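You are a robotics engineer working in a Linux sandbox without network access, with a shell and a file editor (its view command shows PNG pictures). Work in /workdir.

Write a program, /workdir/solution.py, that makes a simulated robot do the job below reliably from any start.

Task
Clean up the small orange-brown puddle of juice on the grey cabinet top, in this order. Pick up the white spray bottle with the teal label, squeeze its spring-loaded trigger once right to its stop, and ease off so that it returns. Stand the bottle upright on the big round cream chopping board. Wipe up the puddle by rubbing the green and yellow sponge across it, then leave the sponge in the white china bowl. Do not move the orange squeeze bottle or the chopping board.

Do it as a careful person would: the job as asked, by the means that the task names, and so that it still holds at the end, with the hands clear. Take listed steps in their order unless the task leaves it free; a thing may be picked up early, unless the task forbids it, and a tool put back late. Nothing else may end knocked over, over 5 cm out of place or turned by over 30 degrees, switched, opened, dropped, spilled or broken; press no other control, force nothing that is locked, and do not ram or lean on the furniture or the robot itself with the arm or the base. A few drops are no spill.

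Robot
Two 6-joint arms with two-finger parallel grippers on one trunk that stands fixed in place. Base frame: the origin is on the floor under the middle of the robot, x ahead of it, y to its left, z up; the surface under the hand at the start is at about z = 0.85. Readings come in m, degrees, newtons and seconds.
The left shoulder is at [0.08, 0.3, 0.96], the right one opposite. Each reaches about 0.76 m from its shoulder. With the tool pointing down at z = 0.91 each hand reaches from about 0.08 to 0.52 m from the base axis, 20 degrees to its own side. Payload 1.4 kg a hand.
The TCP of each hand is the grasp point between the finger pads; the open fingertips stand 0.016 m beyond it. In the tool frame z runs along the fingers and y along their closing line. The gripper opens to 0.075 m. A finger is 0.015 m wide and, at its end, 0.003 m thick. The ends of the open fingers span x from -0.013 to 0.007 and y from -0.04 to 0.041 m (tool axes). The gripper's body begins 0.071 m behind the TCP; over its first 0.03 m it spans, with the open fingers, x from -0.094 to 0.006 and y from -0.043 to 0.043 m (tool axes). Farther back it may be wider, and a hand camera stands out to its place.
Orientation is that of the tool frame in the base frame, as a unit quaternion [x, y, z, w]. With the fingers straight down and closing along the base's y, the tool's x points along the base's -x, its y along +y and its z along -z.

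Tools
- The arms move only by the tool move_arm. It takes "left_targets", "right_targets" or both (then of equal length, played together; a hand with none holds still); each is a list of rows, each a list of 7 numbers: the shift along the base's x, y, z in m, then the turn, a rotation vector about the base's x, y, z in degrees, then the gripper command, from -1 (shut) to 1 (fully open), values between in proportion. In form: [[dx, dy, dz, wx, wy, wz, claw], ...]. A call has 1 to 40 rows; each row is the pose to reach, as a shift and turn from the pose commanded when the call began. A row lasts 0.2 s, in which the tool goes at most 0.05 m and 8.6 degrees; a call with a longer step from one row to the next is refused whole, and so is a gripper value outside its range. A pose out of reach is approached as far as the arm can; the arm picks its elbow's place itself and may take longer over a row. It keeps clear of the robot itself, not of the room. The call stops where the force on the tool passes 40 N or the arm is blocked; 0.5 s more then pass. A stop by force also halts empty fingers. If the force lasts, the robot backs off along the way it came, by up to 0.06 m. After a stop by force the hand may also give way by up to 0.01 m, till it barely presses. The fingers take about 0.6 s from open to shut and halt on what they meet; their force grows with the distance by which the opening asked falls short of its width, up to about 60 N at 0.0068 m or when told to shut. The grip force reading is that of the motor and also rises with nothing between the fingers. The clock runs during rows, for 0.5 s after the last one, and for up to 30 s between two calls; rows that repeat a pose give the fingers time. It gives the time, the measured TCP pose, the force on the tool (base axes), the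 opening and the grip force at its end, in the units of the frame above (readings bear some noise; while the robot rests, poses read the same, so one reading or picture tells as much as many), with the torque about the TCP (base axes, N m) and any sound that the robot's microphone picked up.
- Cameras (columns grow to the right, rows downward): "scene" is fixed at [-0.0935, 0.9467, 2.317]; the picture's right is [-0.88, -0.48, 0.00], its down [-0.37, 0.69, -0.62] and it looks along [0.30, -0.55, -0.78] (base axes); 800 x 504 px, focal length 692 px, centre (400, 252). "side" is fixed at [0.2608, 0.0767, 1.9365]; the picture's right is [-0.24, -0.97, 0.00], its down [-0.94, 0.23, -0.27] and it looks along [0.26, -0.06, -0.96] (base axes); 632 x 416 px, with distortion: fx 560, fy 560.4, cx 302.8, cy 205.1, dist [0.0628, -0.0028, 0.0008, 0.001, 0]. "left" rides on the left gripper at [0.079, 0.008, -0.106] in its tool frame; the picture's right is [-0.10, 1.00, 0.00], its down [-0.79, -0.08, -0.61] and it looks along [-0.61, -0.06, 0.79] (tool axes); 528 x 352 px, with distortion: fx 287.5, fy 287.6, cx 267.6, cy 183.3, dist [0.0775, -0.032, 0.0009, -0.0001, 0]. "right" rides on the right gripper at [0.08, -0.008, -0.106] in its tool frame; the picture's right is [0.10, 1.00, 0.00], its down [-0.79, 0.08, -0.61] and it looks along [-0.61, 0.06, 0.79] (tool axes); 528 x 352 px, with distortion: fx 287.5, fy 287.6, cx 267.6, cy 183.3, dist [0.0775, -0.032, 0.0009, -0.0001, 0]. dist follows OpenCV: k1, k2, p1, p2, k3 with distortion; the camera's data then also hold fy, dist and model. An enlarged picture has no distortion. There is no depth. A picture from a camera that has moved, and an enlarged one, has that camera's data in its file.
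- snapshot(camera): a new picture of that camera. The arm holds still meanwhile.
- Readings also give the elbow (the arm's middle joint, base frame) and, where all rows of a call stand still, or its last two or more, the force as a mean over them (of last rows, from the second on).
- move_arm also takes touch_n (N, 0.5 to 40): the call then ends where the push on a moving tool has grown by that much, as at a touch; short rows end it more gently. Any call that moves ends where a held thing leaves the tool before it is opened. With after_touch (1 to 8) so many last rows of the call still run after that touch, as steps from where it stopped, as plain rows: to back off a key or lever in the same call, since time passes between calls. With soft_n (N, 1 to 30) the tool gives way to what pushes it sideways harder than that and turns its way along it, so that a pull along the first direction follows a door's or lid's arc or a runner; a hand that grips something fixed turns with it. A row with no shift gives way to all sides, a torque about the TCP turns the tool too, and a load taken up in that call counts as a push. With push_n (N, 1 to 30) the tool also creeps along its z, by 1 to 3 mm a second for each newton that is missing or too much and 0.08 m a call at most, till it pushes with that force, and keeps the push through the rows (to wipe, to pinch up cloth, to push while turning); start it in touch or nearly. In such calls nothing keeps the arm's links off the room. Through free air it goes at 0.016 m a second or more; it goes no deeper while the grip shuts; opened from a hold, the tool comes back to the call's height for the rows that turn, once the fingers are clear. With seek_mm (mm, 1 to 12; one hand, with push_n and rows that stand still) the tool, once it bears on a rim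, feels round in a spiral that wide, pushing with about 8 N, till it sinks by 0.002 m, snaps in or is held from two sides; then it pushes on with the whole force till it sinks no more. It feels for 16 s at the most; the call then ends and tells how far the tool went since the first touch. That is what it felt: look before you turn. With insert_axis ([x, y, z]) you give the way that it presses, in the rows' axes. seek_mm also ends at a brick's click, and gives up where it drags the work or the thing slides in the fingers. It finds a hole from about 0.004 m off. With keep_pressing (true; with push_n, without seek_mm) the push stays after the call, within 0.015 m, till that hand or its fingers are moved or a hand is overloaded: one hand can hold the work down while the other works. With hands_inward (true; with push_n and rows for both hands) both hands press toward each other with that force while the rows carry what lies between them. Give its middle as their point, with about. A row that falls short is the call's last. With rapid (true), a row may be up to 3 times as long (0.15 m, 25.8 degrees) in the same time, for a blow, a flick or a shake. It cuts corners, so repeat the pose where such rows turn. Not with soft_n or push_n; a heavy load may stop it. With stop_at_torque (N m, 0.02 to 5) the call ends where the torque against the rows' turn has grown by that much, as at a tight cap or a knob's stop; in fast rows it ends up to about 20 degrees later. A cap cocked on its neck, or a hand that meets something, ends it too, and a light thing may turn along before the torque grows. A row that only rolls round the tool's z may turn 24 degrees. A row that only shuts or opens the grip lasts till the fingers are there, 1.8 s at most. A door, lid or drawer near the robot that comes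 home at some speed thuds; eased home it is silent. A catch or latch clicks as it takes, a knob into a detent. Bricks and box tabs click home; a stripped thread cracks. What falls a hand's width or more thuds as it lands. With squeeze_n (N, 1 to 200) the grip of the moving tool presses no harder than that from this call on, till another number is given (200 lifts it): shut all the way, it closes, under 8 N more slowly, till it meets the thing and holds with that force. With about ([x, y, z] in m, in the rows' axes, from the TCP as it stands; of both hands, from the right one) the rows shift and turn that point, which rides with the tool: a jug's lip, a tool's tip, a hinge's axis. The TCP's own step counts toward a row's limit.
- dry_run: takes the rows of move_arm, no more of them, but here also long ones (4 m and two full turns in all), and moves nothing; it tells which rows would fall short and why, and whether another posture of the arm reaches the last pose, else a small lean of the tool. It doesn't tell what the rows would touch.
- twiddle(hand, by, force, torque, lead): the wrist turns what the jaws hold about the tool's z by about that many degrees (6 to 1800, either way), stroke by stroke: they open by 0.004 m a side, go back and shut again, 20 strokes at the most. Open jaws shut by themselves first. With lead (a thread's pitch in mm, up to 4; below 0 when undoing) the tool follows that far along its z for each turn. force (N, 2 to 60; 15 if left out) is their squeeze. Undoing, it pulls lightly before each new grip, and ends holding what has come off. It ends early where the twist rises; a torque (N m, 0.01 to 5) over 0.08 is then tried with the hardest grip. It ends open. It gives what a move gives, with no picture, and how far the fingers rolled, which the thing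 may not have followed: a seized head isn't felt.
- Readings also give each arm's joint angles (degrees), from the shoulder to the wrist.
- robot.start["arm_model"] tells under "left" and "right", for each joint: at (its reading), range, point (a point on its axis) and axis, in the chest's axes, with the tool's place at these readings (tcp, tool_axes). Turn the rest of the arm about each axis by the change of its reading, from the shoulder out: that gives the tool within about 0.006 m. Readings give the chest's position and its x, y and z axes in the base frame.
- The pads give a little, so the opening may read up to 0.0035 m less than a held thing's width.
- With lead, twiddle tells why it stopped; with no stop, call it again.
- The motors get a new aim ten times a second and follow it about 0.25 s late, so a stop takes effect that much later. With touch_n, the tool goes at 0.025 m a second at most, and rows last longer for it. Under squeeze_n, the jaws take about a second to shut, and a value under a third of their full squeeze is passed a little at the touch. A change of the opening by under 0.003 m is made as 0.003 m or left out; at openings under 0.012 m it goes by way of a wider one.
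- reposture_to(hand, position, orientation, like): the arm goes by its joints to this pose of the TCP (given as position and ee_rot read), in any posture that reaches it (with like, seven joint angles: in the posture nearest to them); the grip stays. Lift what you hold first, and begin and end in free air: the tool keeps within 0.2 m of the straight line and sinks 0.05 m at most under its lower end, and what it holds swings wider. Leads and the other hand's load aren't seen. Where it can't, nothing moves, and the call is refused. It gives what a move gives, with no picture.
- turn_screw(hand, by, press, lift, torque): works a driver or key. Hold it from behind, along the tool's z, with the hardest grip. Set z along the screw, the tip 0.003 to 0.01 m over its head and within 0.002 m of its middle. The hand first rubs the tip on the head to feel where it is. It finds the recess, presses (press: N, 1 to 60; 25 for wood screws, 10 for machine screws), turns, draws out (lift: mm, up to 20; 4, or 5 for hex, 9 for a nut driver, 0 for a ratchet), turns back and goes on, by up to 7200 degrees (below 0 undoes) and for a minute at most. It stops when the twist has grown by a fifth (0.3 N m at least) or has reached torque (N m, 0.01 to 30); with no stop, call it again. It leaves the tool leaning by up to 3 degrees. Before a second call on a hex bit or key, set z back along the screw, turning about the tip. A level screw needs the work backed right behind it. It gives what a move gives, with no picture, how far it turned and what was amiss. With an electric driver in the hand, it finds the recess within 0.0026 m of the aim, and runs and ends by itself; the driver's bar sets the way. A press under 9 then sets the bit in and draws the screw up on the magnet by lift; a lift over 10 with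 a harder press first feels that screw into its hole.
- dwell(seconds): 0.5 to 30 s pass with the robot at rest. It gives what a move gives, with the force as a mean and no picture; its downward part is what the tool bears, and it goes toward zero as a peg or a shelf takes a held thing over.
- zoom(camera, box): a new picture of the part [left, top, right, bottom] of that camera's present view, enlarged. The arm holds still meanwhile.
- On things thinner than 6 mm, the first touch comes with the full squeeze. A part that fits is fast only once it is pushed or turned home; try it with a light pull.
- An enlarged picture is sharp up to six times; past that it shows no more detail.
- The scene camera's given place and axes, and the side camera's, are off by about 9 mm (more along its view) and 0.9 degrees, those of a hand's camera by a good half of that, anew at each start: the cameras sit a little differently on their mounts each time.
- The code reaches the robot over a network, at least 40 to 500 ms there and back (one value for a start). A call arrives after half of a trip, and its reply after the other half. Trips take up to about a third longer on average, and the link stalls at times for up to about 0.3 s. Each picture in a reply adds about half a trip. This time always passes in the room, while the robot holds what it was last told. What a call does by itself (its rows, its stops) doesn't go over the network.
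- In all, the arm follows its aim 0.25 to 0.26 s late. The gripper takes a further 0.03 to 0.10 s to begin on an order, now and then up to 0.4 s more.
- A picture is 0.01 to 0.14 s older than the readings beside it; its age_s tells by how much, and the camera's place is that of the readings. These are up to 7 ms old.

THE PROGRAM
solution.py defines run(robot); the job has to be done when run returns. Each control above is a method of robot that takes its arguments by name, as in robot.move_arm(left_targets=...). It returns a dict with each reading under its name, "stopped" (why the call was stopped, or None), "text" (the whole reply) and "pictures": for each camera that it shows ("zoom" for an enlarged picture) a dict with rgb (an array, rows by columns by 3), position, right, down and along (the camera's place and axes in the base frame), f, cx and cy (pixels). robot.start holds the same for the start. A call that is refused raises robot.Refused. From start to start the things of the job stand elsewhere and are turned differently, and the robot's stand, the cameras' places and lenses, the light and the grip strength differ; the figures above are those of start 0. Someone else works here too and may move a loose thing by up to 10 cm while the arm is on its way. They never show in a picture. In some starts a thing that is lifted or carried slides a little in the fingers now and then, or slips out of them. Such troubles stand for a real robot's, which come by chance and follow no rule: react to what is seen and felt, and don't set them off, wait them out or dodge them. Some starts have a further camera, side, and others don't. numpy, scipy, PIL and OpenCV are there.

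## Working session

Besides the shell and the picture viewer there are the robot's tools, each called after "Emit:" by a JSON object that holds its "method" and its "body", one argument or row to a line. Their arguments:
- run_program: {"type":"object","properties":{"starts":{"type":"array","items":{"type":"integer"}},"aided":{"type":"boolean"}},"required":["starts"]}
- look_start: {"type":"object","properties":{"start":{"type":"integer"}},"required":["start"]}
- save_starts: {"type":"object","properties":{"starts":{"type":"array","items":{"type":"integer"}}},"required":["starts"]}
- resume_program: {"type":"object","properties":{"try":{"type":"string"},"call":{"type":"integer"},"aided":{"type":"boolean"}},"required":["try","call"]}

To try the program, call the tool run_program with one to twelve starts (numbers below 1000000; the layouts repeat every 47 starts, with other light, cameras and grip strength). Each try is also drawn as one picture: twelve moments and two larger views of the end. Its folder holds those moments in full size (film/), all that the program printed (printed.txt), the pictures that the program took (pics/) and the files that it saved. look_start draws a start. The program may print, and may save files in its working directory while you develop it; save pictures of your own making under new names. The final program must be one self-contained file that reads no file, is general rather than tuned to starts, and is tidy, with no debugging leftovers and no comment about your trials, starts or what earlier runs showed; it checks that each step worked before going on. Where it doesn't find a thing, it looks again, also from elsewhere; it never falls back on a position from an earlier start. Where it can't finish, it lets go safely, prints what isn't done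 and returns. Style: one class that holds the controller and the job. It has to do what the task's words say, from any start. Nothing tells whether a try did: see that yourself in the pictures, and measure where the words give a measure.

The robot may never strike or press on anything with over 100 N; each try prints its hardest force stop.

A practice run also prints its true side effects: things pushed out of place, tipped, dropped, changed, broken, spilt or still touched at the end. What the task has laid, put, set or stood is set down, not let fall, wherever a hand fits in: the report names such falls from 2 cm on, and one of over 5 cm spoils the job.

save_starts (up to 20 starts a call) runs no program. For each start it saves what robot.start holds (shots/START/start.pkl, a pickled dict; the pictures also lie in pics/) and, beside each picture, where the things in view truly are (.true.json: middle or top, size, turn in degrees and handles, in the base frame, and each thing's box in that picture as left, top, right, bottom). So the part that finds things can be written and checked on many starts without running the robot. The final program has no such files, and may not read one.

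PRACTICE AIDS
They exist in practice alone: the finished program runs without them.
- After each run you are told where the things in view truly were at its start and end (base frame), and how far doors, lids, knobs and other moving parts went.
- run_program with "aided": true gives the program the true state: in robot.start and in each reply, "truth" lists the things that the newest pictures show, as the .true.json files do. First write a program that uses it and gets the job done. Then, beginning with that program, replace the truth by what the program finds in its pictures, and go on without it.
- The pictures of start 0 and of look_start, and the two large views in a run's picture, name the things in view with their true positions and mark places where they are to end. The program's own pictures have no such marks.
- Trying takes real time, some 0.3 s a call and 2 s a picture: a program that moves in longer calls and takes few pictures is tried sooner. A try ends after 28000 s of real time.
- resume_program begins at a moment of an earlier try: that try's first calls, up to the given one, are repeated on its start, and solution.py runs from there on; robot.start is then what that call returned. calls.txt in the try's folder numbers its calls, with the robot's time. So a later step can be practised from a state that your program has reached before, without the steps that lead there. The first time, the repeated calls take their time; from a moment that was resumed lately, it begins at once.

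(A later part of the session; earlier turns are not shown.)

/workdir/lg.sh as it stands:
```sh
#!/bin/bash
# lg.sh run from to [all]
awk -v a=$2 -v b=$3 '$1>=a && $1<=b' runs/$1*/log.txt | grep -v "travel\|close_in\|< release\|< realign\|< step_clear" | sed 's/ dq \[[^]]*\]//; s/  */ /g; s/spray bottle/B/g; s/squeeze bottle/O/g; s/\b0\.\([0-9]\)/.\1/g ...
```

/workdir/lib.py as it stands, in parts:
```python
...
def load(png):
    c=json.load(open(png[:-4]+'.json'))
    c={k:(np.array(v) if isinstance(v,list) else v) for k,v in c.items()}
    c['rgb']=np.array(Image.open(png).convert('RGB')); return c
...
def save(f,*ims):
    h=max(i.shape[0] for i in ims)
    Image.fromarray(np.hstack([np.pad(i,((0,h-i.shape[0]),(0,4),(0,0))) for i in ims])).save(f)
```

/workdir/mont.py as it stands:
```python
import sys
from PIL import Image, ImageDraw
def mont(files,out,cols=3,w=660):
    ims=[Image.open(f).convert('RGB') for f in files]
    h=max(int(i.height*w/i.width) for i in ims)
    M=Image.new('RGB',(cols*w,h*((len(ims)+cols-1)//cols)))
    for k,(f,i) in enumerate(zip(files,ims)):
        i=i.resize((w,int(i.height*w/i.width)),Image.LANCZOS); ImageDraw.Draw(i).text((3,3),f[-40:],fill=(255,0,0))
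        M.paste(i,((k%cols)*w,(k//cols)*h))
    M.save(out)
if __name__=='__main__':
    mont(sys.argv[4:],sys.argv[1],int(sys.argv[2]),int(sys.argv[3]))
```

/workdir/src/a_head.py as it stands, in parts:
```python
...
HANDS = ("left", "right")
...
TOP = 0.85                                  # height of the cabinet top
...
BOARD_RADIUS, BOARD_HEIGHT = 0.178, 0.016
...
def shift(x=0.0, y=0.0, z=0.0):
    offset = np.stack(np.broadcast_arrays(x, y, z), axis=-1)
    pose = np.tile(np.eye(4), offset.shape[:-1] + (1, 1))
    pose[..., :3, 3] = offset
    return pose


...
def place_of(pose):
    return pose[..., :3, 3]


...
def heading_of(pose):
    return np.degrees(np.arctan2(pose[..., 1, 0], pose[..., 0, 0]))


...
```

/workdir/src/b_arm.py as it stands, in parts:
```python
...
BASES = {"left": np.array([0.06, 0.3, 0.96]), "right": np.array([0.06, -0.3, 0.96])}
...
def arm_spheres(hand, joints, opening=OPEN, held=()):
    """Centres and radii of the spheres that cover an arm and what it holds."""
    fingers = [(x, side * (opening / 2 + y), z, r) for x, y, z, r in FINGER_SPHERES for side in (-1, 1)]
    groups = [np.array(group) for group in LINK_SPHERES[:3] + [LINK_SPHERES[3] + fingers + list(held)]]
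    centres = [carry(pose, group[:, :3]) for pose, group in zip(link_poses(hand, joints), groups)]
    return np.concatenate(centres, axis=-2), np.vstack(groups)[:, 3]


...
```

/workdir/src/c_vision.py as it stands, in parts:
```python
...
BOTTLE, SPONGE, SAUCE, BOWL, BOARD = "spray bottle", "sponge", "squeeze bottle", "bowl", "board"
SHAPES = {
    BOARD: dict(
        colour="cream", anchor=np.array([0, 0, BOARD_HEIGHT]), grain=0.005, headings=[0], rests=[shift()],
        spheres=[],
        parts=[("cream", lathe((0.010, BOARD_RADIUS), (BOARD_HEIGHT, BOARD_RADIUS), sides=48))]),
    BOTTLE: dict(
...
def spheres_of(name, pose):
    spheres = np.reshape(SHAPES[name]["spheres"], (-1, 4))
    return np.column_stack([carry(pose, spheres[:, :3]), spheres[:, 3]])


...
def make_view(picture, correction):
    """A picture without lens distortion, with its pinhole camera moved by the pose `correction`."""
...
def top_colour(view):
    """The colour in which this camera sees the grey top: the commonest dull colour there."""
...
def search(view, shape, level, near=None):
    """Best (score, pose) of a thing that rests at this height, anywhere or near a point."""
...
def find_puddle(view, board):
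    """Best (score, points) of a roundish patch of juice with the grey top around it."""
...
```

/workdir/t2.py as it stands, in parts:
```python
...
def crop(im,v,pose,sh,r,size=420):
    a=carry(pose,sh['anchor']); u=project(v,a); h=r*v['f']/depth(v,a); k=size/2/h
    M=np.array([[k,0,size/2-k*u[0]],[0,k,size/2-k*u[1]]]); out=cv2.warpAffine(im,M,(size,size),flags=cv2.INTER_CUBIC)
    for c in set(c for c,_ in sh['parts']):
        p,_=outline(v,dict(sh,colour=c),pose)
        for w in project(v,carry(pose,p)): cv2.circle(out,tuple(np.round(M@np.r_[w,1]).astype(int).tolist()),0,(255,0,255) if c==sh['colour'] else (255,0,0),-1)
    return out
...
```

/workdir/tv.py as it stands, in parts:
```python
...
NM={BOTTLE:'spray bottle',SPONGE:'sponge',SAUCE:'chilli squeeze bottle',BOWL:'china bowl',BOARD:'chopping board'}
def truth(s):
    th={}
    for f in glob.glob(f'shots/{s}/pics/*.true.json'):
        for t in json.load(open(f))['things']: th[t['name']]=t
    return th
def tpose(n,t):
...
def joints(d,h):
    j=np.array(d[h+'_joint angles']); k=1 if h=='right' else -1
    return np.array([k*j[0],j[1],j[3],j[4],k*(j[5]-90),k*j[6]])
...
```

```bash
cd /workdir && cat runs/012_start11/log.txt | cut -c1-330; grep -n -B3 -A8 "left the tool" runs/012_start19/log.txt | cut -c1-300; tail -22 runs/012_start19/log.txt | cut -c1-200; grep -ho "lag[0-9]*" runs/012*/log.txt | sed 's/lag//' | sort -n | tail -20 | tr '\n' ' '; grep -h "click\|stopped" runs/012*/log.txt | cut -c1-200
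```

```text
  0 > prepare
  0  < spot board = (0.9027,<0.5819 0.1834 0.8500 o -2 0 0>) TRUE [0.586, 0.195, 0.858] yaw -84.0 tilt 0 
  0  < spot board = (0.9092,<0.5738 0.1988 0.8500 o -1 0 0>) TRUE [0.586, 0.195, 0.858] yaw -84.0 tilt 0 
  0  < spot spray bottle = (0.7322,<0.5938 -0.1184 0.8500 o -7 0 0>) TRUE [0.601, -0.107, 0.985] yaw 178.0 tilt 0 trig -0.0 6s
  0  < spot spray bottle = (0.7138,<0.5873 -0.0999 0.8500 o -4 0 0>) TRUE [0.601, -0.107, 0.985] yaw 178.0 tilt 0 trig -0.0 6s
  0  < spot squeeze bottle = (0.7079,<0.5303 -0.3782 0.8500 o -1 0 0>) TRUE [0.54, -0.355, 0.955] yaw -107.0 tilt 0 
  0  < spot squeeze bottle = (0.4442,<0.5326 -0.3499 0.8500 o -1 0 0>) TRUE [0.54, -0.355, 0.955] yaw -107.0 tilt 0 
  0  < spot sponge = (0.8892,<0.4638 -0.2520 0.8660 o 55 0 0>) TRUE [0.47, -0.235, 0.866] yaw 57 top 0.882 
  0  < spot sponge = (0.8506,<0.4590 -0.2285 0.8660 o 52 0 0>) TRUE [0.47, -0.235, 0.866] yaw 57 top 0.882 
  0  < spot bowl = (0.6096,<0.5966 -0.2474 0.8500 o 2 0 0>) TRUE [0.605, -0.23, 0.878] yaw -90.0 tilt 0 
  0  < spot bowl = (0.7852,<0.5917 -0.2211 0.8500 o 1 0 0>) TRUE [0.605, -0.23, 0.878] yaw -90.0 tilt 0 
  0  > step_clear left
  1   . 15.7 l 6 <0.2412 0.3130 0.8762 t -13 52 11> e [ -1  -1 -60] dq [ -0.1   0.1  13.6 -13.4   0.   -0. ] F3 lag61 w 0.075 0.0 ["left hand out of reach, approached as far as the arm can: row 1 (row 1: the arm would meet the robot's body; short by 0.011 m and 1.0 degrees)"]
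  1  < step_clear = False 
  1  > travel left [ -5 -50 135  33   0   0.]
  1   route gaps 0.004 0.004 0.115 0.1s
  2   . 16.6 l 8 <0.2413 0.3130 0.8762 t -13 52 11> e [ -66   35 -183] dq [ 4.2 -1.9 28.4 -3.7 -1.1 16.3] F3 lag198 w 0.075 0.1 ["left hand out of reach, approached as far as the arm can: row 1 (row 1: the arm would meet the robot's body; short by 0.013 m and 1.0 degrees)"]
  2  < travel = False 
  2  > travel left [ -5 -50 135  33   0   0.]
  2   route gaps 0.004 0.004 0.115 0.1s
  3   . 17.6 l 8 <0.2413 0.3130 0.8763 t -13 52 11> e [ -66   35 -183] dq [ 4.2 -1.9 28.4 -3.6 -1.1 16.3] F2 lag198 w 0.075 0.1 ["left hand out of reach, approached as far as the arm can: row 1 (row 1: the arm would meet the robot's body; short by 0.012 m and 1.0 degrees)"]
  3  < travel = False 
  3 > let_go
  3  > travel left [ -5 -50 135  33   0   0.]
  3   route gaps 0.004 0.004 0.115 0.1s
  4   . 18.6 l 8 <0.2414 0.3130 0.8764 t -13 52 11> e [ -66   35 -183] dq [ 4.2 -1.9 28.3 -3.7 -1.1 16.3] F3 lag198 w 0.075 0.1 ["left hand out of reach, approached as far as the arm can: row 1 (row 1: the arm would meet the robot's body; short by 0.014 m and 1.0 degrees)"]
  4  < travel = False 
  4  > travel right [ 18 -50 135  33   0   0.]
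  4   route gaps 0.004 0.004 0.083 0.2s
  5   . 22.3 r 14 <0.2952 -0.2262 1.0591 t 18 28 0> e [-1 -3  0] dq [-0.8 -0.4  0.1  0.3 -0.4 -0.2] F4 lag2 w 0.075 0.0 
  5  < travel = True 
  5 < let_go = None 
  5 END ['squeeze the trigger', 'stand the bottle on the board', 'wipe up the puddle', 'leave the sponge in the bowl'] mount {left:<0.0000 0.0000 0.0000 o 0 0 0>,right:<0.0000 0.0000 0.0000 o 0 0 0>} offset {scene:[-0.003  0.013  0   ],side:[ 0.002 -0.008  0   ]} cpu 16
82- 25   . 55.6 r 2 <0.6815 -0.0707 1.1171 t -17 -9 3> e [-1  1  3] dq [ 0.2  0.  -0.3 -0.5  0.4  0.4] F4 lag11 w 0.024 51.8 
83- 25  < take_hold right spray bottle = True 
84- 26  . 57.6 r 6 <0.6829 -0.0728 1.1232 t -17 -9 2> e [ 1 -1 -1] dq [-0.1 -0.1  0.5 -0.6 -0.3  0.4] F10 lag76 w 0.024 51.4 
85: 27  . 60.1 r 5 <0.6775 -0.0744 1.2019 t -16 -15 8> e [-5 -2 43] dq [-0.  -0.8 -1.9 -5.9 -0.3 -0. ] F1 lag29 w 0.0 40.6 ['stopped in row 5 (right hand): the held thing left the tool; the commanded pose is now the measured one']
86- 27 < pick_bottle = right 
87- 27 > release right [ 0  0 -1.] 0.1
88- 28  . 61.9 r 2 <0.6774 -0.0742 1.2020 t -16 -15 8> e [0 0 0] dq [ 0.  0. -0.  0.  0. -0.] F4 lag0 w 0.0749 0.0 
89- 29  . 64.6 r 9 <0.5861 -0.0429 1.1755 t -16 -15 8> e [ 0  1 -1] dq [ 0.   0.2  0.2 -0.9 -0.3 -0.4] F8 lag5 w 0.0749 0.0 
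90- 29 < release = None 
91- 30 < spot spray bottle = (0.8217,<0.6693 -0.0800 0.8500 o -14 0 0>) TRUE [0.686, -0.086, 0.985] yaw 166.0 tilt 0 trig -0.0 
92- 30 > travel left [ -5 -50 135  33   0   0.]
93- 30 < travel = True 
 97  < realign = None 
 98   . 167.8 r 2 <0.5415 -0.2028 0.8794 t 11 72 -6> e [ 0 -1  0] dq [-0.2 -0.2  0.3 -0.2 -0.3 -0.4] F3 lag2 w 0.0389 8.2 
 98  < take_hold right sponge = True 
 99  . 169.7 r 5 <0.5332 -0.1990 0.9115 t 11 72 -6> e [ 0  0 -1] dq [-0.   0.3 -0.2  0.1 -0.2  0. ] F3 lag8 w 0.0374 8.2 
 99 < pick_sponge = None 
 99 > wipe right arr(374, 3) 4
 99 > let_go
100  . 172.0 r 7 <0.5339 -0.1986 0.8811 t 11 72 -7> e [1 1 2] dq [ 0.1 -0.4  0.3 -0.4 -0.   0. ] F3 lag10 w 0.0377 8.6 
101  . 174.0 r 6 <0.5337 -0.1994 0.8813 t 11 72 -7> e [1 0 2] dq [ 0.  -0.4  0.2 -0.2  0.  -0. ] F3 lag8 w 0.0377 8.6 
101  > release right [ 0  0 -1.] 0.08
102   . 175.4 r 2 <0.5315 -0.2004 0.8804 t 11 72 -7> e [-2 -1  1] dq [-0.1 -0.3  0.2  0.3 -0.1 -0. ] F6 lag7 w 0.0526 4.6 
103   . 176.8 r 2 <0.5315 -0.2003 0.8800 t 11 72 -7> e [-2 -1  1] dq [-0.1 -0.3  0.3  0.2 -0.1 -0.2] F6 lag6 w 0.0749 0.1 
104   . 179.0 r 7 <0.5088 -0.1950 0.9545 t 11 73 -6> e [1 0 0] dq [-0.1  0.7 -1.1  0.7 -0.5 -0.3] F4 lag7 w 0.0749 0.1 
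104  < release = None 
104  > travel left [ -5 -50 135  33   0   0.]
104  < travel = True 
104  > travel right [ 18 -50 135  33   0   0.]
104   route gaps 0.027 0.027 0.115 0.1s
105   . 183.2 r 16 <0.2939 -0.2233 1.0624 t 18 28 0> e [-2  0  3] dq [ 0.2 -0.4 -0.6  0.7  0.2  0.4] F4 lag4 w 0.0749 0.1 
105  < travel = True 
105 < let_go = None 
105 END ['wipe up the puddle', 'leave the sponge in the bowl'] mount {left:<-0.0027 -0.0027 0.0136 o 0 0 0>,right:<-0.0029 -0.0012 0.0168 o 0 0 0>} offset {scene:[-0.01  -0.011  0   ],side:[ 0.006 -0.
115 115 116 116 116 118 118 118 121 124 126 129 129 131 131 132 133 198 198 198  44  . 84.6 r 2 <0.6708 0.0134 1.0870 t 47 -15 5> e [1 1 1] dq [ 0.2  0.1 -0.4  0.3  0.8  1.6] F4 lag6 w 0.0465 58.4 ['heard: click']
 27  . 60.1 r 5 <0.6775 -0.0744 1.2019 t -16 -15 8> e [-5 -2 43] dq [-0.  -0.8 -1.9 -5.9 -0.3 -0. ] F1 lag29 w 0.0 40.6 ['stopped in row 5 (right hand): the held thing left the tool; the commanded pos
 66  . 115.8 l 2 <0.6678 -0.0362 1.0916 t -56 -13 1> e [-1 -1  4] dq [-0.  -0.2 -0.1 -0.3  0.2 -0.5] F10 lag7 w 0.0528 52.0 ['heard: click']
 41  . 69.4 l 2 <0.6608 -0.0650 1.0985 t -41 -12 -1> e [-1 -1  0] dq [-0.  -0.2  0.1  0.3 -0.1 -0.8] F4 lag7 w 0.0519 54.2 ['heard: click']
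 38  . 69.2 l 2 <0.6761 -0.0351 1.0808 t -57 -13 -2> e [-2  0  2] dq [ 0.1 -0.2  0.2 -0.4  0.4 -0.9] F4 lag5 w 0.0528 58.1 ['heard: click']
 51  . 90.6 l 2 <0.6786 -0.1362 1.0800 t -51 -15 0> e [ 3  3 -3] dq [ 0.2 -0.1  0.7 -0.4 -0.5  0.4] F4 lag8 w 0.052 55.9 ['heard: click']
 38  . 76.9 l 2 <0.6426 -0.1325 1.0909 t -51 -13 1> e [0 1 1] dq [ 0.1 -0.3  0.2  0.3 -0.1  0.7] F8 lag6 w 0.0528 57.8 ['heard: click']
 40  . 71.1 r 2 <0.5881 -0.0381 1.0881 t 50 -15 1> e [ 0  2 -1] dq [ 0.3  0.1 -0.   0.2  0.7  1.2] F4 lag3 w 0.0483 49.6 ['heard: click']
```

```bash
cd /workdir && cat > t6.py <<'E'
import pickle
exec(''.join(open(f'src/{n}.py').read() for n in ('a_head','b_arm')))
np.set_printoptions(suppress=True,precision=3,linewidth=200)
for st in range(30):
    s=pickle.load(open(f'shots/{st}/start.pkl','rb'))
    print(st,*['%s %s'%(np.array(s[h+'_position']),np.round(s[h+'_joint angles']).astype(int)) for h in HANDS], 'side' in s['pictures'])
E
python t6.py; python - <<'E'
from PIL import Image
a=Image.open('/workdir/shots/11/pics/000_scene.png'); a.crop((200,100,700,504)).resize((1250,1010),Image.LANCZOS).save('/workdir/v/a.png')
E
```

```text
0 [0.395 0.298 0.889] [ 0 26  0 93 61 90  0] [ 0.497 -0.298  0.889] [ 0 52  0 51 77 90  0] True
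1 [0.395 0.303 0.887] [ 0 27  0 93 61 90  0] [ 0.398 -0.297  0.885] [ 0 27  0 93 60 90  0] True
2 [0.4   0.3   0.887] [ 0 26  0 93 59 90  0] [ 0.306 -0.3    0.884] [  0   8   0 118  54  90   0] True
3 [0.398 0.303 0.886] [ 0 27  0 93 60 90  0] [ 0.397 -0.298  0.885] [ 0 27  0 93 60 90  0] True
4 [0.399 0.297 0.885] [ 0 27  0 93 60 90  0] [ 0.397 -0.301  0.884] [ 0 27  0 93 60 90  0] True
5 [0.397 0.297 0.885] [ 0 27  0 93 60 90  0] [ 0.303 -0.3    0.885] [  0   8   0 118  54  90   0] True
6 [0.394 0.303 0.889] [ 0 27  0 93 62 90  0] [ 0.306 -0.3    0.884] [  0   8   0 118  54  90   0] True
7 [0.393 0.303 0.893] [ 0 26  0 92 63 90  0] [ 0.398 -0.301  0.885] [ 0 27  0 93 60 90  0] True
8 [0.397 0.3   0.885] [ 0 27  0 93 60 89  0] [ 0.307 -0.303  0.885] [  0   8   0 118  53  90   0] True
9 [0.396 0.303 0.888] [ 0 26  0 93 61 90  0] [ 0.306 -0.3    0.884] [  0   8   0 118  54  90   0] True
10 [0.396 0.301 0.887] [ 0 27  0 93 61 90  0] [ 0.388 -0.222  0.885] [12 26  0 94 60 90 12] True
11 [0.243 0.314 0.876] [  0 -52   0 164  29  91 -16] [ 0.4   -0.299  0.887] [ 0 26  0 93 60 90  0] True
12 [0.396 0.299 0.885] [ 0 27  0 93 60 90  0] [ 0.306 -0.301  0.884] [  0   8   0 118  54  90   0] True
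13 [0.397 0.3   0.885] [ 0 27  0 93 60 90  0] [ 0.307 -0.302  0.884] [  0   8   0 118  53  90   0] True
14 [0.398 0.302 0.888] [ 0 26  0 93 60 90  0] [ 0.39  -0.222  0.886] [12 26  0 94 59 90 12] True
15 [0.399 0.297 0.885] [ 0 27  0 93 60 90  0] [ 0.306 -0.302  0.884] [  0   8   0 118  54  90   0] True
16 [0.396 0.298 0.887] [ 0 27  0 93 60 90  0] [ 0.399 -0.299  0.885] [ 0 27  0 93 60 90  0] True
17 [0.397 0.303 0.886] [ 0 27  0 93 60 90  0] [ 0.399 -0.299  0.885] [ 0 27  0 93 60 90  0] True
18 [0.396 0.303 0.886] [ 0 27  0 93 60 90  0] [ 0.306 -0.3    0.884] [  0   8   0 118  54  90   0] True
19 [0.398 0.3   0.885] [ 0 27  0 93 60 90  0] [ 0.308 -0.3    0.884] [  0   8   0 118  53  90   0] True
20 [0.399 0.297 0.885] [ 0 27  0 93 60 90  0] [ 0.306 -0.298  0.885] [  0   8   0 118  54  90   0] True
21 [0.398 0.301 0.885] [ 0 27  0 93 60 90  0] [ 0.307 -0.302  0.884] [  0   8   0 118  53  90   0] True
22 [0.397 0.303 0.887] [ 0 26  0 93 60 90  0] [ 0.304 -0.3    0.885] [  0   8   0 118  54  90   0] True
23 [0.306 0.299 0.885] [  0   8   0 118  54  89   0] [ 0.306 -0.3    0.884] [  0   8   0 118  54  90   0] True
24 [0.394 0.297 0.888] [ 0 27  0 93 61 89  0] [ 0.397 -0.3    0.884] [ 0 27  0 93 60 90  0] True
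25 [0.399 0.298 0.885] [ 0 27  0 93 60 90  0] [ 0.299 -0.244  0.884] [ 11   8   0 119  54  90  11] True
26 [0.398 0.298 0.891] [ 0 26  0 92 61 90  0] [ 0.307 -0.298  0.885] [  0   8   0 118  53  90   0] True
27 [0.399 0.3   0.886] [ 0 27  0 93 60 90  0] [ 0.306 -0.298  0.884] [  0   8   0 118  54  90   0] True
28 [0.398 0.303 0.885] [ 0 27  0 93 60 90  0] [ 0.307 -0.302  0.884] [  0   8   0 118  53  90   0] True
29 [0.399 0.299 0.886] [ 0 27  0 93 60 90  0] [ 0.394 -0.298  0.885] [ 0 27  0 93 60 90  0] True
```

View /workdir/v/a.png

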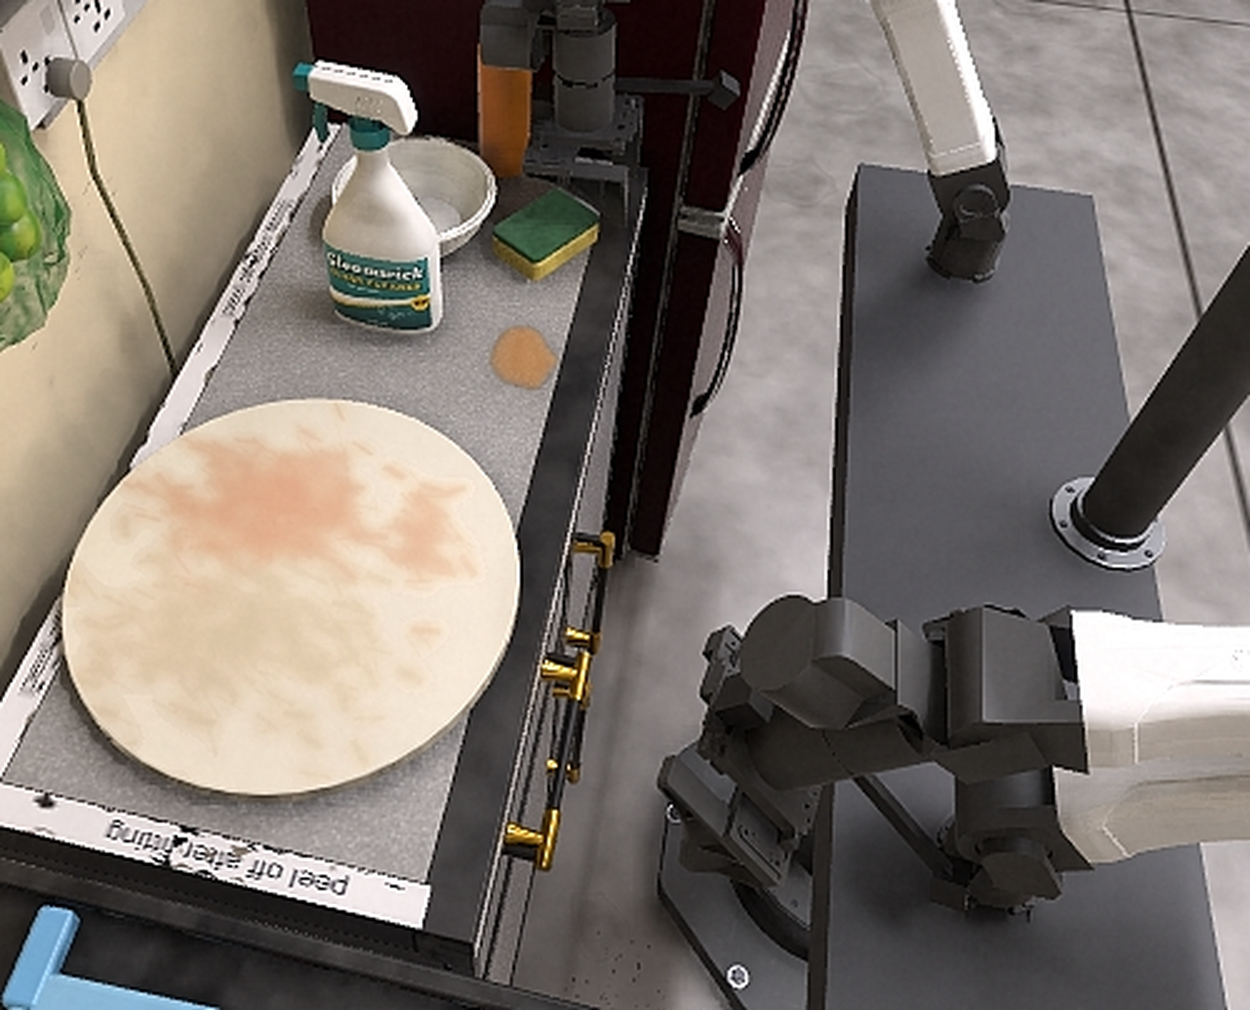

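```bash
cd /workdir && ./lg.sh 012_start19 80 98 | cut -c1-170; grep -n "locate_puddle\|realign \[" runs/012_start19/log.txt; python mont.py v/a.png 1 1700 runs/012_start19/film.png
```

```text
 80 < spot board = (.8448,<.6326 .1984 .8500 o -0 0 0>) TRUE [.635, .185, .858] yaw -90.0 tilt 0 
 80 < spot B = (.6718,<.5971 .1689 .8660 o 43 0 0>) TRUE [.599, .159, 1.001] yaw -138.0 tilt 0 trig -.0 
 80 < bottle_is_on_board = True 
 80 > pick_sponge right
 81 < spot sponge = (.858,<.5200 -.1956 .8660 o 9 0 0>) TRUE [.529, -.207, .867] yaw 11 top .883 
 82 < spot O = (.8631,<.5097 -.2943 .8500 o -2 0 0>) TRUE [.52, -.304, .956] yaw -86.0 tilt 0 
 82 < spot bowl = (.7243,<.7015 -.3117 .8500 o 1 0 0>) TRUE [.713, -.32, .878] yaw 90.0 tilt 0 
 82 < sponge_grasps right = (2.15,<.0120 .0000 .0080 t -0 74 -6>,[-.084 0 -.996]) 
 82 route gaps .115 .024 .024 .1s
 83 . 149.4 r 16 <.5177 -.1879 .9455 t 9 74 -6> e [1 1 3] F12 lag6 w .0749 .0 
 84 < spot sponge = (.7666,<.5165 -.1968 .8660 o 12 0 0>) TRUE [.529, -.207, .867] yaw 11 top .883 
 85 track .94
 85 < sight_of right sponge = <.5328 -.2044 .8748 o 11 -1 -0> TRUE [.529, -.207, .867] yaw 11 top .883 
 86 . 152.2 r 4 <.5344 -.1985 .9304 t 10 73 -6> e [0 1 4] F9 lag7 w .0749 .1 
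 87 . 153.5 r 2 <.5356 -.1986 .9269 t 11 73 -6> e [1 1 0] F5 lag6 w .0749 .0 
 88 track .93
 88 < sight_of right sponge = <.5322 -.2046 .8729 o 11 -1 -0> TRUE [.529, -.207, .867] yaw 11 top .883 
 89 . 155.0 r 1 <.5314 -.1993 .9189 t 11 74 -7> e [-2 0 -6] F12 lag7 w .0749 .0 
 90 . 156.2 r 2 <.5360 -.1995 .9310 t 11 72 -7> e [3 0 6] F5 lag3 w .0749 .0 
 91 . 157.5 r 2 <.5305 -.1994 .9226 t 11 73 -6> e [-3 0 -2] F2 lag8 w .0749 .1 
 92 . 158.7 r 2 <.5338 -.1993 .9268 t 11 73 -7> e [0 0 2] F6 lag5 w .0749 .0 
 93 track .93
 93 < sight_of right sponge = <.5321 -.2043 .8729 o 11 -1 -0> TRUE [.529, -.207, .867] yaw 11 top .883 
 94 . 161.3 r 6 <.5442 -.2013 .8842 t 10 72 -7> e [0 1 3] F3 lag12 w .0749 .0 
 95 track .90
 95 < sight_of right sponge = <.5301 -.2042 .8707 o 11 -2 -1> TRUE [.529, -.207, .867] yaw 11 top .883 
 96 . 163.0 r 1 <.5409 -.2018 .8770 t 11 72 -6> e [-1 0 -2] F12 lag4 w .0749 .1 
 97 track .91
 97 < sight_of right sponge = <.5299 -.2038 .8717 o 11 -2 -1> TRUE [.529, -.207, .867] yaw 11 top .883 
 97 > realign [ .01 -.008 .006]
 98 . 167.8 r 2 <.5415 -.2028 .8794 t 11 72 -6> e [ 0 -1 0] F3 lag2 w .0389 8.2 
 98 < take_hold right sponge = True 
48: 11 < locate_puddle = None 
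80: 24  > realign [-0.016 -0.006  0.009]
130: 45  > realign [0.006 0    0.012]
226: 97  > realign [ 0.01  -0.008  0.006]
```

View /workdir/v/a.png

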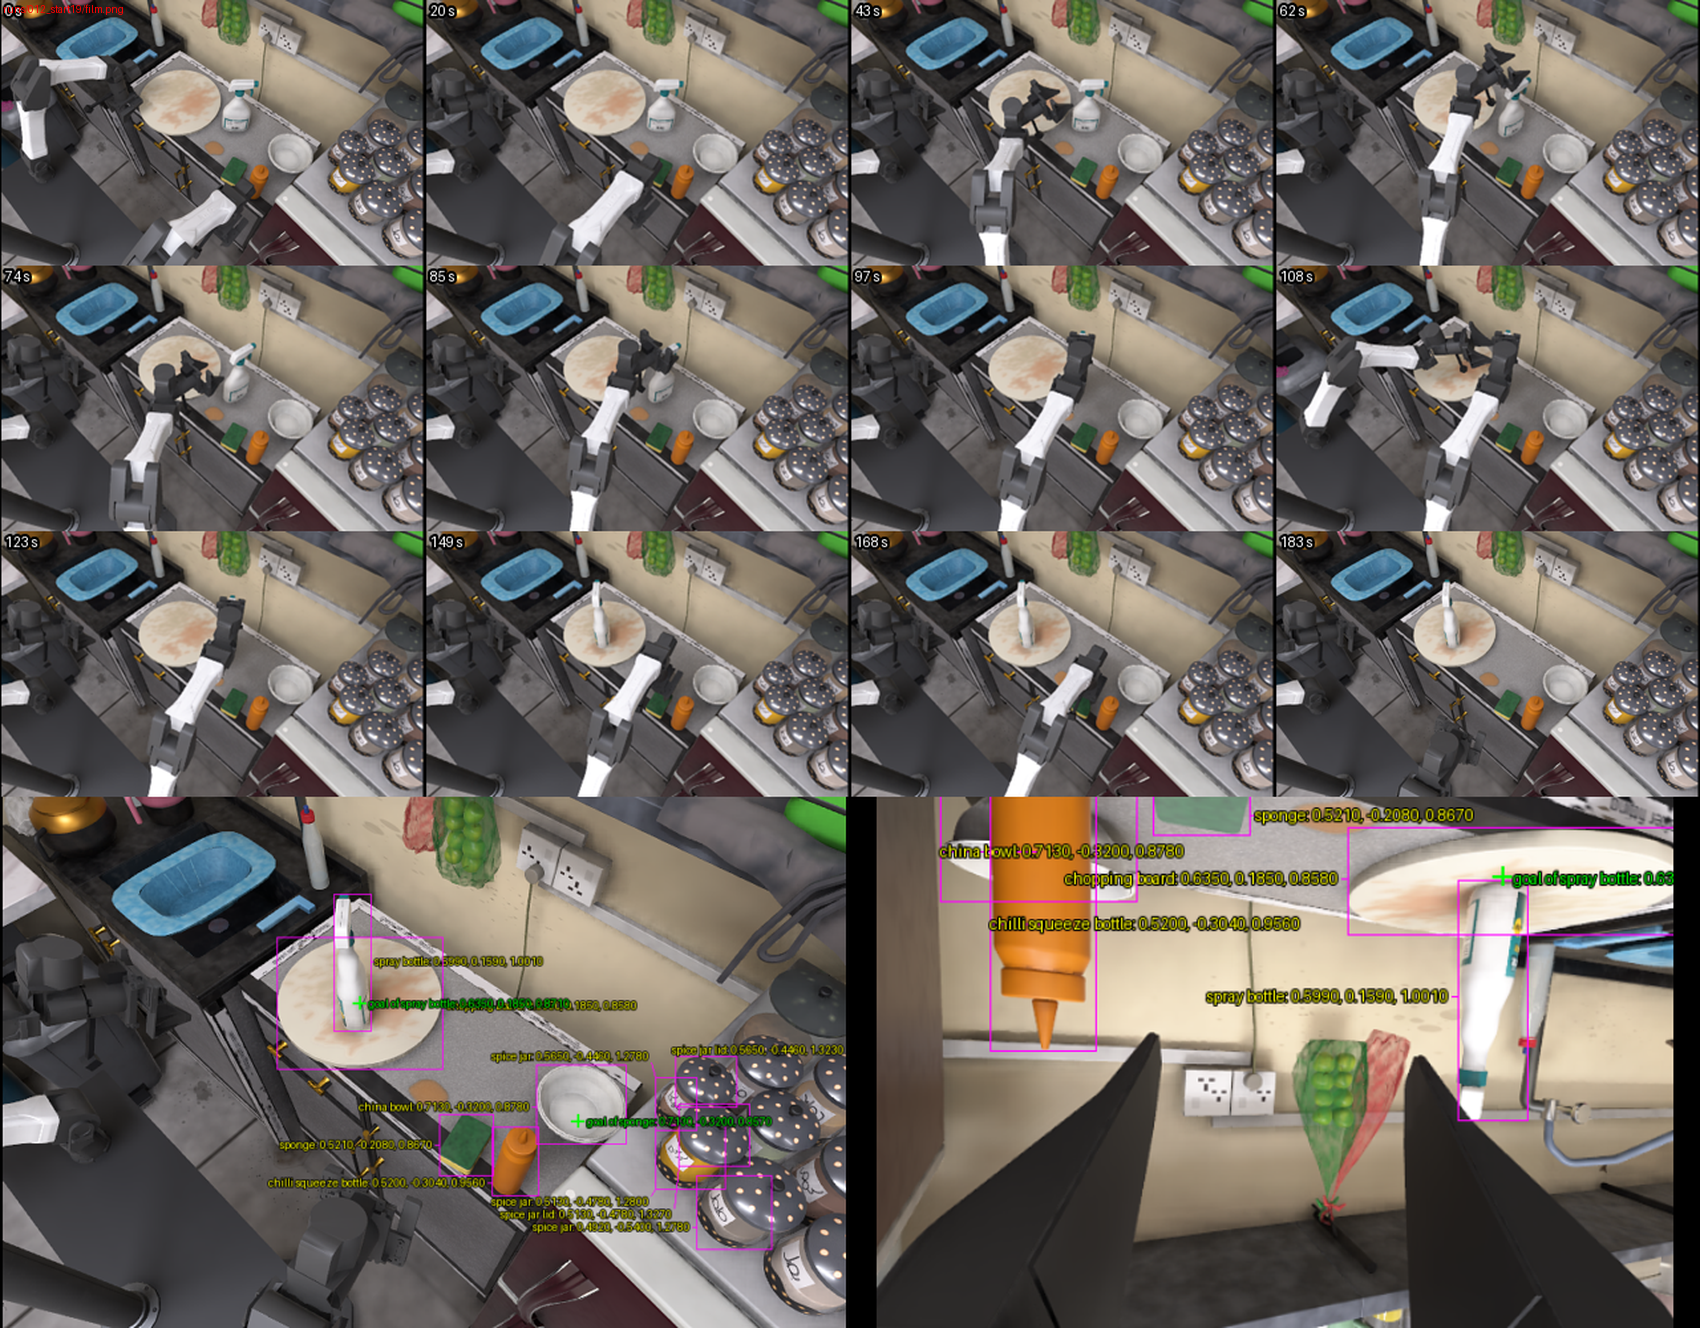

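```bash
cd /workdir && cat tv.py | head -40; python - <<'E'
import json
t=json.load(open('/workdir/shots/19/pics/000_scene.true.json'))
t=t if isinstance(t,list) else t.get('things',t)
for x in t[:7]: print(str(x)[:420])
E
```

```text
import sys,pickle,json,glob,time
exec(''.join(open(f'src/{n}.py').read() for n in ('a_head','b_arm','c_vision')))
np.set_printoptions(suppress=True,linewidth=200,precision=3)
from PIL import Image
NM={BOTTLE:'spray bottle',SPONGE:'sponge',SAUCE:'chilli squeeze bottle',BOWL:'china bowl',BOARD:'chopping board'}
def truth(s):
    th={}
    for f in glob.glob(f'shots/{s}/pics/*.true.json'):
        for t in json.load(open(f))['things']: th[t['name']]=t
    return th
def tpose(n,t):
    c=np.array(t['centre']); yaw=0
    if n==BOTTLE: return shift(*c)@turn(Z,t['yaw']+180)@shift(-.003,0,-.135)
    if n==SPONGE:
        if 'corners' in t:
            k=np.array(t['corners'])[:,:2]; e=max([k[1]-k[0],k[2]-k[1]],key=norm); yaw=np.degrees(np.arctan2(e[1],e[0]))
        else: yaw=t['yaw']
        return shift(*c)@turn(Z,yaw)
    return shift(*c[:2],TOP)
def draw(im,v,sh,pose,col=(255,0,255)):
    p,_=outline(v,sh,pose)
    for u in project(v,carry(pose,p)): im[int(round(u[1])),int(round(u[0]))]=col
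def joints(d,h):
    j=np.array(d[h+'_joint angles']); k=1 if h=='right' else -1
    return np.array([k*j[0],j[1],j[3],j[4],k*(j[5]-90),k*j[6]])
if __name__=='__main__':
  cam=sys.argv[1]
  for s in map(int,sys.argv[2:]):
    d=pickle.load(open(f'shots/{s}/start.pkl','rb')); th=truth(s)
    v=make_view(d['pictures'][cam],shift()); v['grey']=top_colour(v); im=v['rgb'].copy(); line=f"{s:2d} {v['grey'].astype(int)}"; t0=time.time()
    arms=[np.column_stack(arm_spheres(h,joints(d,h))) for h in HANDS]; found={}
    for n,sh in SHAPES.items():
        v['screens']=np.vstack(arms+[spheres_of(k,p) for k,p in found.items()])
        sc,pose=search(v,sh,TOP)
        if pose is None: line+=' | none'; continue
        if sc>.35 or n==BOARD: found[n]=pose
        T=tpose(n,th[NM[n]]); e=(place_of(pose)-place_of(T))[:2]*1000; m=180 if n==SPONGE else 360
        line+=f" | {sc:.2f} {e[0]:4.0f} {e[1]:4.0f}"+(f" {(heading_of(pose)-heading_of(T)+m/2)%m-m/2:3.0f}" if len(sh['headings'])>1 else '')
        draw(im,v,sh,pose)
    v['screens']=np.vstack(arms+[spheres_of(k,p) for k,p in found.items()])
{'name': 'spray bottle', 'centre': [0.697, -0.077, 0.985], 'size': [0.111, 0.058, 0.27], 'yaw': 129.0, 'tilt': 0, 'foot_top_z': [0.85, 1.12], 'box': [419, 150, 488, 250]}
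{'name': 'spray bottle trigger', 'centre': [0.72, -0.105, 1.075], 'handles': [[0.724, -0.111, 1.07]], 'moves': 'turns', 'axis': [0.77, 0.63, 0.0], 'pivot': [0.717, -0.102, 1.098], 'now': -0.0, 'shut_open': [0.0, 20.0], 'box': [472, 168, 478, 183]}
{'name': 'chopping board', 'centre': [0.635, 0.185, 0.858], 'size': [0.356, 0.356, 0.016], 'yaw': -90.0, 'tilt': 0, 'foot_top_z': [0.85, 0.867], 'box': [261, 133, 417, 258]}
{'name': 'sponge', 'centre': [0.529, -0.207, 0.867], 'corners': [[0.579, -0.228, 0.879], [0.568, -0.169, 0.879], [0.479, -0.186, 0.854], [0.491, -0.245, 0.854]], 'top_z': 0.883, 'box': [417, 298, 467, 353]}
{'name': 'china bowl', 'centre': [0.713, -0.32, 0.878], 'size': [0.155, 0.148, 0.056], 'yaw': 90.0, 'tilt': 0, 'foot_top_z': [0.85, 0.906], 'box': [506, 254, 591, 329]}
{'name': 'chilli squeeze bottle', 'centre': [0.52, -0.304, 0.956], 'size': [0.054, 0.054, 0.211], 'yaw': -86.0, 'tilt': 0, 'foot_top_z': [0.85, 1.061], 'box': [470, 313, 508, 378]}
{'name': 'cabinet drawer', 'centre': [0.599, 0.233, 0.688], 'handles': [[0.456, 0.233, 0.72]], 'moves': 'slides', 'axis': [-1.0, 0.0, 0.0], 'now': 0.0, 'shut_open': [0.0, 0.26], 'box': [234, 199, 346, 315]}
```

```bash
cd /workdir && cat > mkworlds.py <<'E'
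exec(open('tv.py').read().split("if __name__")[0])
W={}
for s in range(30):
    d=pickle.load(open(f'shots/{s}/start.pkl','rb')); th=truth(s); things={n:tpose(n,th[NM[n]]) for n in SHAPES}
    v=make_view(d['pictures']['scene'],shift()); v['grey']=top_colour(v)
    arms=[np.column_stack(arm_spheres(h,joints(d,h))) for h in HANDS]; v['screens']=np.vstack(arms)
    es=[place_of(things[n])-place_of(search(v,SHAPES[n],TOP,place_of(things[n]))[1]) for n in (BOARD,SPONGE)]; e=np.mean(es,0)*(1,1,0)
    v['screens']=np.vstack(arms+[spheres_of(k,shift(*-e)@p) for k,p in things.items()])
    sc,pts=find_puddle(v,shift(*-e)@things[BOARD])
    dr=np.array(th['cabinet drawer']['centre'])
    if pts is None: print(s,'none'); continue
    pts=pts+e
    W[s]=dict(things=things,puddle=pts,drawer=dr,start={k:x for k,x in d.items() if k!='pictures'},pictures={k:dict(p,rgb=np.zeros((8,8,3),np.uint8)) for k,p in d['pictures'].items()})
    print(s,'%.2f'%sc,dr[:2],'pud',pts.mean(0)[:2],'r %.2f'%norm((pts.mean(0)-BASES['right'])[:2]),'sp',place_of(things[SPONGE])[:2],'%.0f'%((heading_of(things[SPONGE])+90)%180-90),'or',place_of(things[SAUCE])[:2],'bowl',place_of(things[BOWL])[:2],'rim %.3f'%(norm((pts.mean(0)-place_of(things[BOARD]))[:2])-BOARD_RADIUS))
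pickle.dump(W,open('worlds.pkl','wb'))
E
python mkworlds.py
```

```text
0 0.84 [0.499 0.233] pud [ 0.462 -0.08 ] r 0.46 sp [ 0.436 -0.216] -52 or [ 0.446 -0.342] bowl [ 0.621 -0.266] rim 0.173
1 0.83 [0.599 0.183] pud [ 0.563 -0.13 ] r 0.53 sp [ 0.555 -0.243] -12 or [ 0.561 -0.388] bowl [ 0.71  -0.367] rim 0.095
2 0.84 [0.499 0.183] pud [ 0.461 -0.132] r 0.43 sp [ 0.486 -0.267] 63 or [ 0.482 -0.384] bowl [ 0.693 -0.295] rim 0.099
3 0.56 [0.549 0.183] pud [ 0.513 -0.131] r 0.48 sp [ 0.499 -0.299] -85 or [ 0.489 -0.403] bowl [ 0.725 -0.355] rim 0.115
4 0.43 [0.599 0.233] pud [ 0.573 -0.103] r 0.55 sp [ 0.562 -0.223] -24 or [ 0.577 -0.322] bowl [ 0.747 -0.312] rim 0.182
5 0.05 [0.599 0.233] pud [ 0.512 -0.397] r 0.46 sp [ 0.552 -0.219] -55 or [ 0.521 -0.358] bowl [ 0.748 -0.325] rim 0.429
6 0.82 [0.599 0.233] pud [ 0.559 -0.081] r 0.55 sp [ 0.535 -0.241] -46 or [ 0.531 -0.347] bowl [ 0.717 -0.24 ] rim 0.144
7 0.85 [0.599 0.183] pud [ 0.562 -0.131] r 0.53 sp [ 0.542 -0.277] 42 or [ 0.568 -0.395] bowl [ 0.713 -0.328] rim 0.136
8 0.81 [0.549 0.183] pud [ 0.512 -0.134] r 0.48 sp [ 0.511 -0.269] -45 or [ 0.461 -0.377] bowl [ 0.678 -0.314] rim 0.140
9 0.83 [0.549 0.233] pud [ 0.508 -0.08 ] r 0.50 sp [ 0.517 -0.194] -87 or [ 0.495 -0.287] bowl [ 0.688 -0.262] rim 0.154
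10 0.72 [0.599 0.283] pud [ 0.561 -0.031] r 0.57 sp [ 0.535 -0.128] -6 or [ 0.524 -0.269] bowl [ 0.707 -0.256] rim 0.180
11 0.83 [0.499 0.233] pud [ 0.46  -0.081] r 0.46 sp [ 0.47  -0.235] 57 or [ 0.54  -0.355] bowl [ 0.605 -0.23 ] rim 0.126
12 0.88 [0.549 0.233] pud [ 0.511 -0.083] r 0.50 sp [ 0.53  -0.238] 62 or [ 0.467 -0.359] bowl [ 0.73  -0.282] rim 0.139
13 0.86 [0.549 0.233] pud [ 0.512 -0.082] r 0.50 sp [ 0.481 -0.195] -4 or [ 0.477 -0.347] bowl [ 0.673 -0.32 ] rim 0.140
14 0.83 [0.599 0.283] pud [ 0.562 -0.031] r 0.57 sp [ 0.532 -0.175] -7 or [ 0.532 -0.257] bowl [ 0.738 -0.22 ] rim 0.117
15 0.83 [0.549 0.233] pud [ 0.51  -0.082] r 0.50 sp [ 0.561 -0.192] 1 or [ 0.504 -0.28 ] bowl [ 0.712 -0.302] rim 0.146
16 0.89 [0.499 0.183] pud [ 0.459 -0.132] r 0.43 sp [ 0.465 -0.286] 42 or [ 0.502 -0.406] bowl [ 0.694 -0.361] rim 0.147
17 0.88 [0.549 0.183] pud [ 0.511 -0.128] r 0.48 sp [ 0.507 -0.254] 77 or [ 0.485 -0.407] bowl [ 0.684 -0.355] rim 0.183
18 0.81 [0.599 0.233] pud [ 0.561 -0.08 ] r 0.55 sp [ 0.565 -0.21 ] -90 or [ 0.522 -0.31 ] bowl [ 0.699 -0.253] rim 0.141
19 0.83 [0.599 0.233] pud [ 0.56  -0.083] r 0.55 sp [ 0.529 -0.207] 11 or [ 0.52  -0.304] bowl [ 0.713 -0.32 ] rim 0.100
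20 0.84 [0.549 0.233] pud [ 0.51  -0.081] r 0.50 sp [ 0.49  -0.245] -11 or [ 0.465 -0.354] bowl [ 0.704 -0.312] rim 0.156
21 0.60 [0.549 0.233] pud [ 0.513 -0.084] r 0.50 sp [ 0.502 -0.209] -42 or [ 0.527 -0.345] bowl [ 0.684 -0.308] rim 0.168
22 0.67 [0.549 0.233] pud [ 0.512 -0.081] r 0.50 sp [ 0.491 -0.232] -82 or [ 0.474 -0.347] bowl [ 0.685 -0.294] rim 0.142
23 0.82 [0.499 0.183] pud [ 0.46  -0.132] r 0.43 sp [ 0.423 -0.333] -1 or [ 0.552 -0.404] bowl [ 0.605 -0.28 ] rim 0.140
24 0.82 [0.549 0.183] pud [ 0.51  -0.128] r 0.48 sp [ 0.56  -0.265] 27 or [ 0.54  -0.391] bowl [ 0.746 -0.311] rim 0.123
25 none
26 0.74 [0.549 0.233] pud [ 0.511 -0.084] r 0.50 sp [ 0.479 -0.198] 74 or [ 0.492 -0.315] bowl [ 0.722 -0.281] rim 0.161
27 0.83 [0.549 0.233] pud [ 0.51  -0.082] r 0.50 sp [ 0.509 -0.195] -31 or [ 0.517 -0.309] bowl [ 0.684 -0.248] rim 0.177
28 0.59 [0.549 0.233] pud [ 0.52  -0.093] r 0.50 sp [ 0.521 -0.247] 38 or [ 0.48 -0.36] bowl [ 0.7  -0.25] rim 0.121
29 0.83 [0.549 0.183] pud [ 0.51  -0.133] r 0.48 sp [ 0.492 -0.274] 12 or [ 0.53  -0.405] bowl [ 0.735 -0.329] rim 0.146
```

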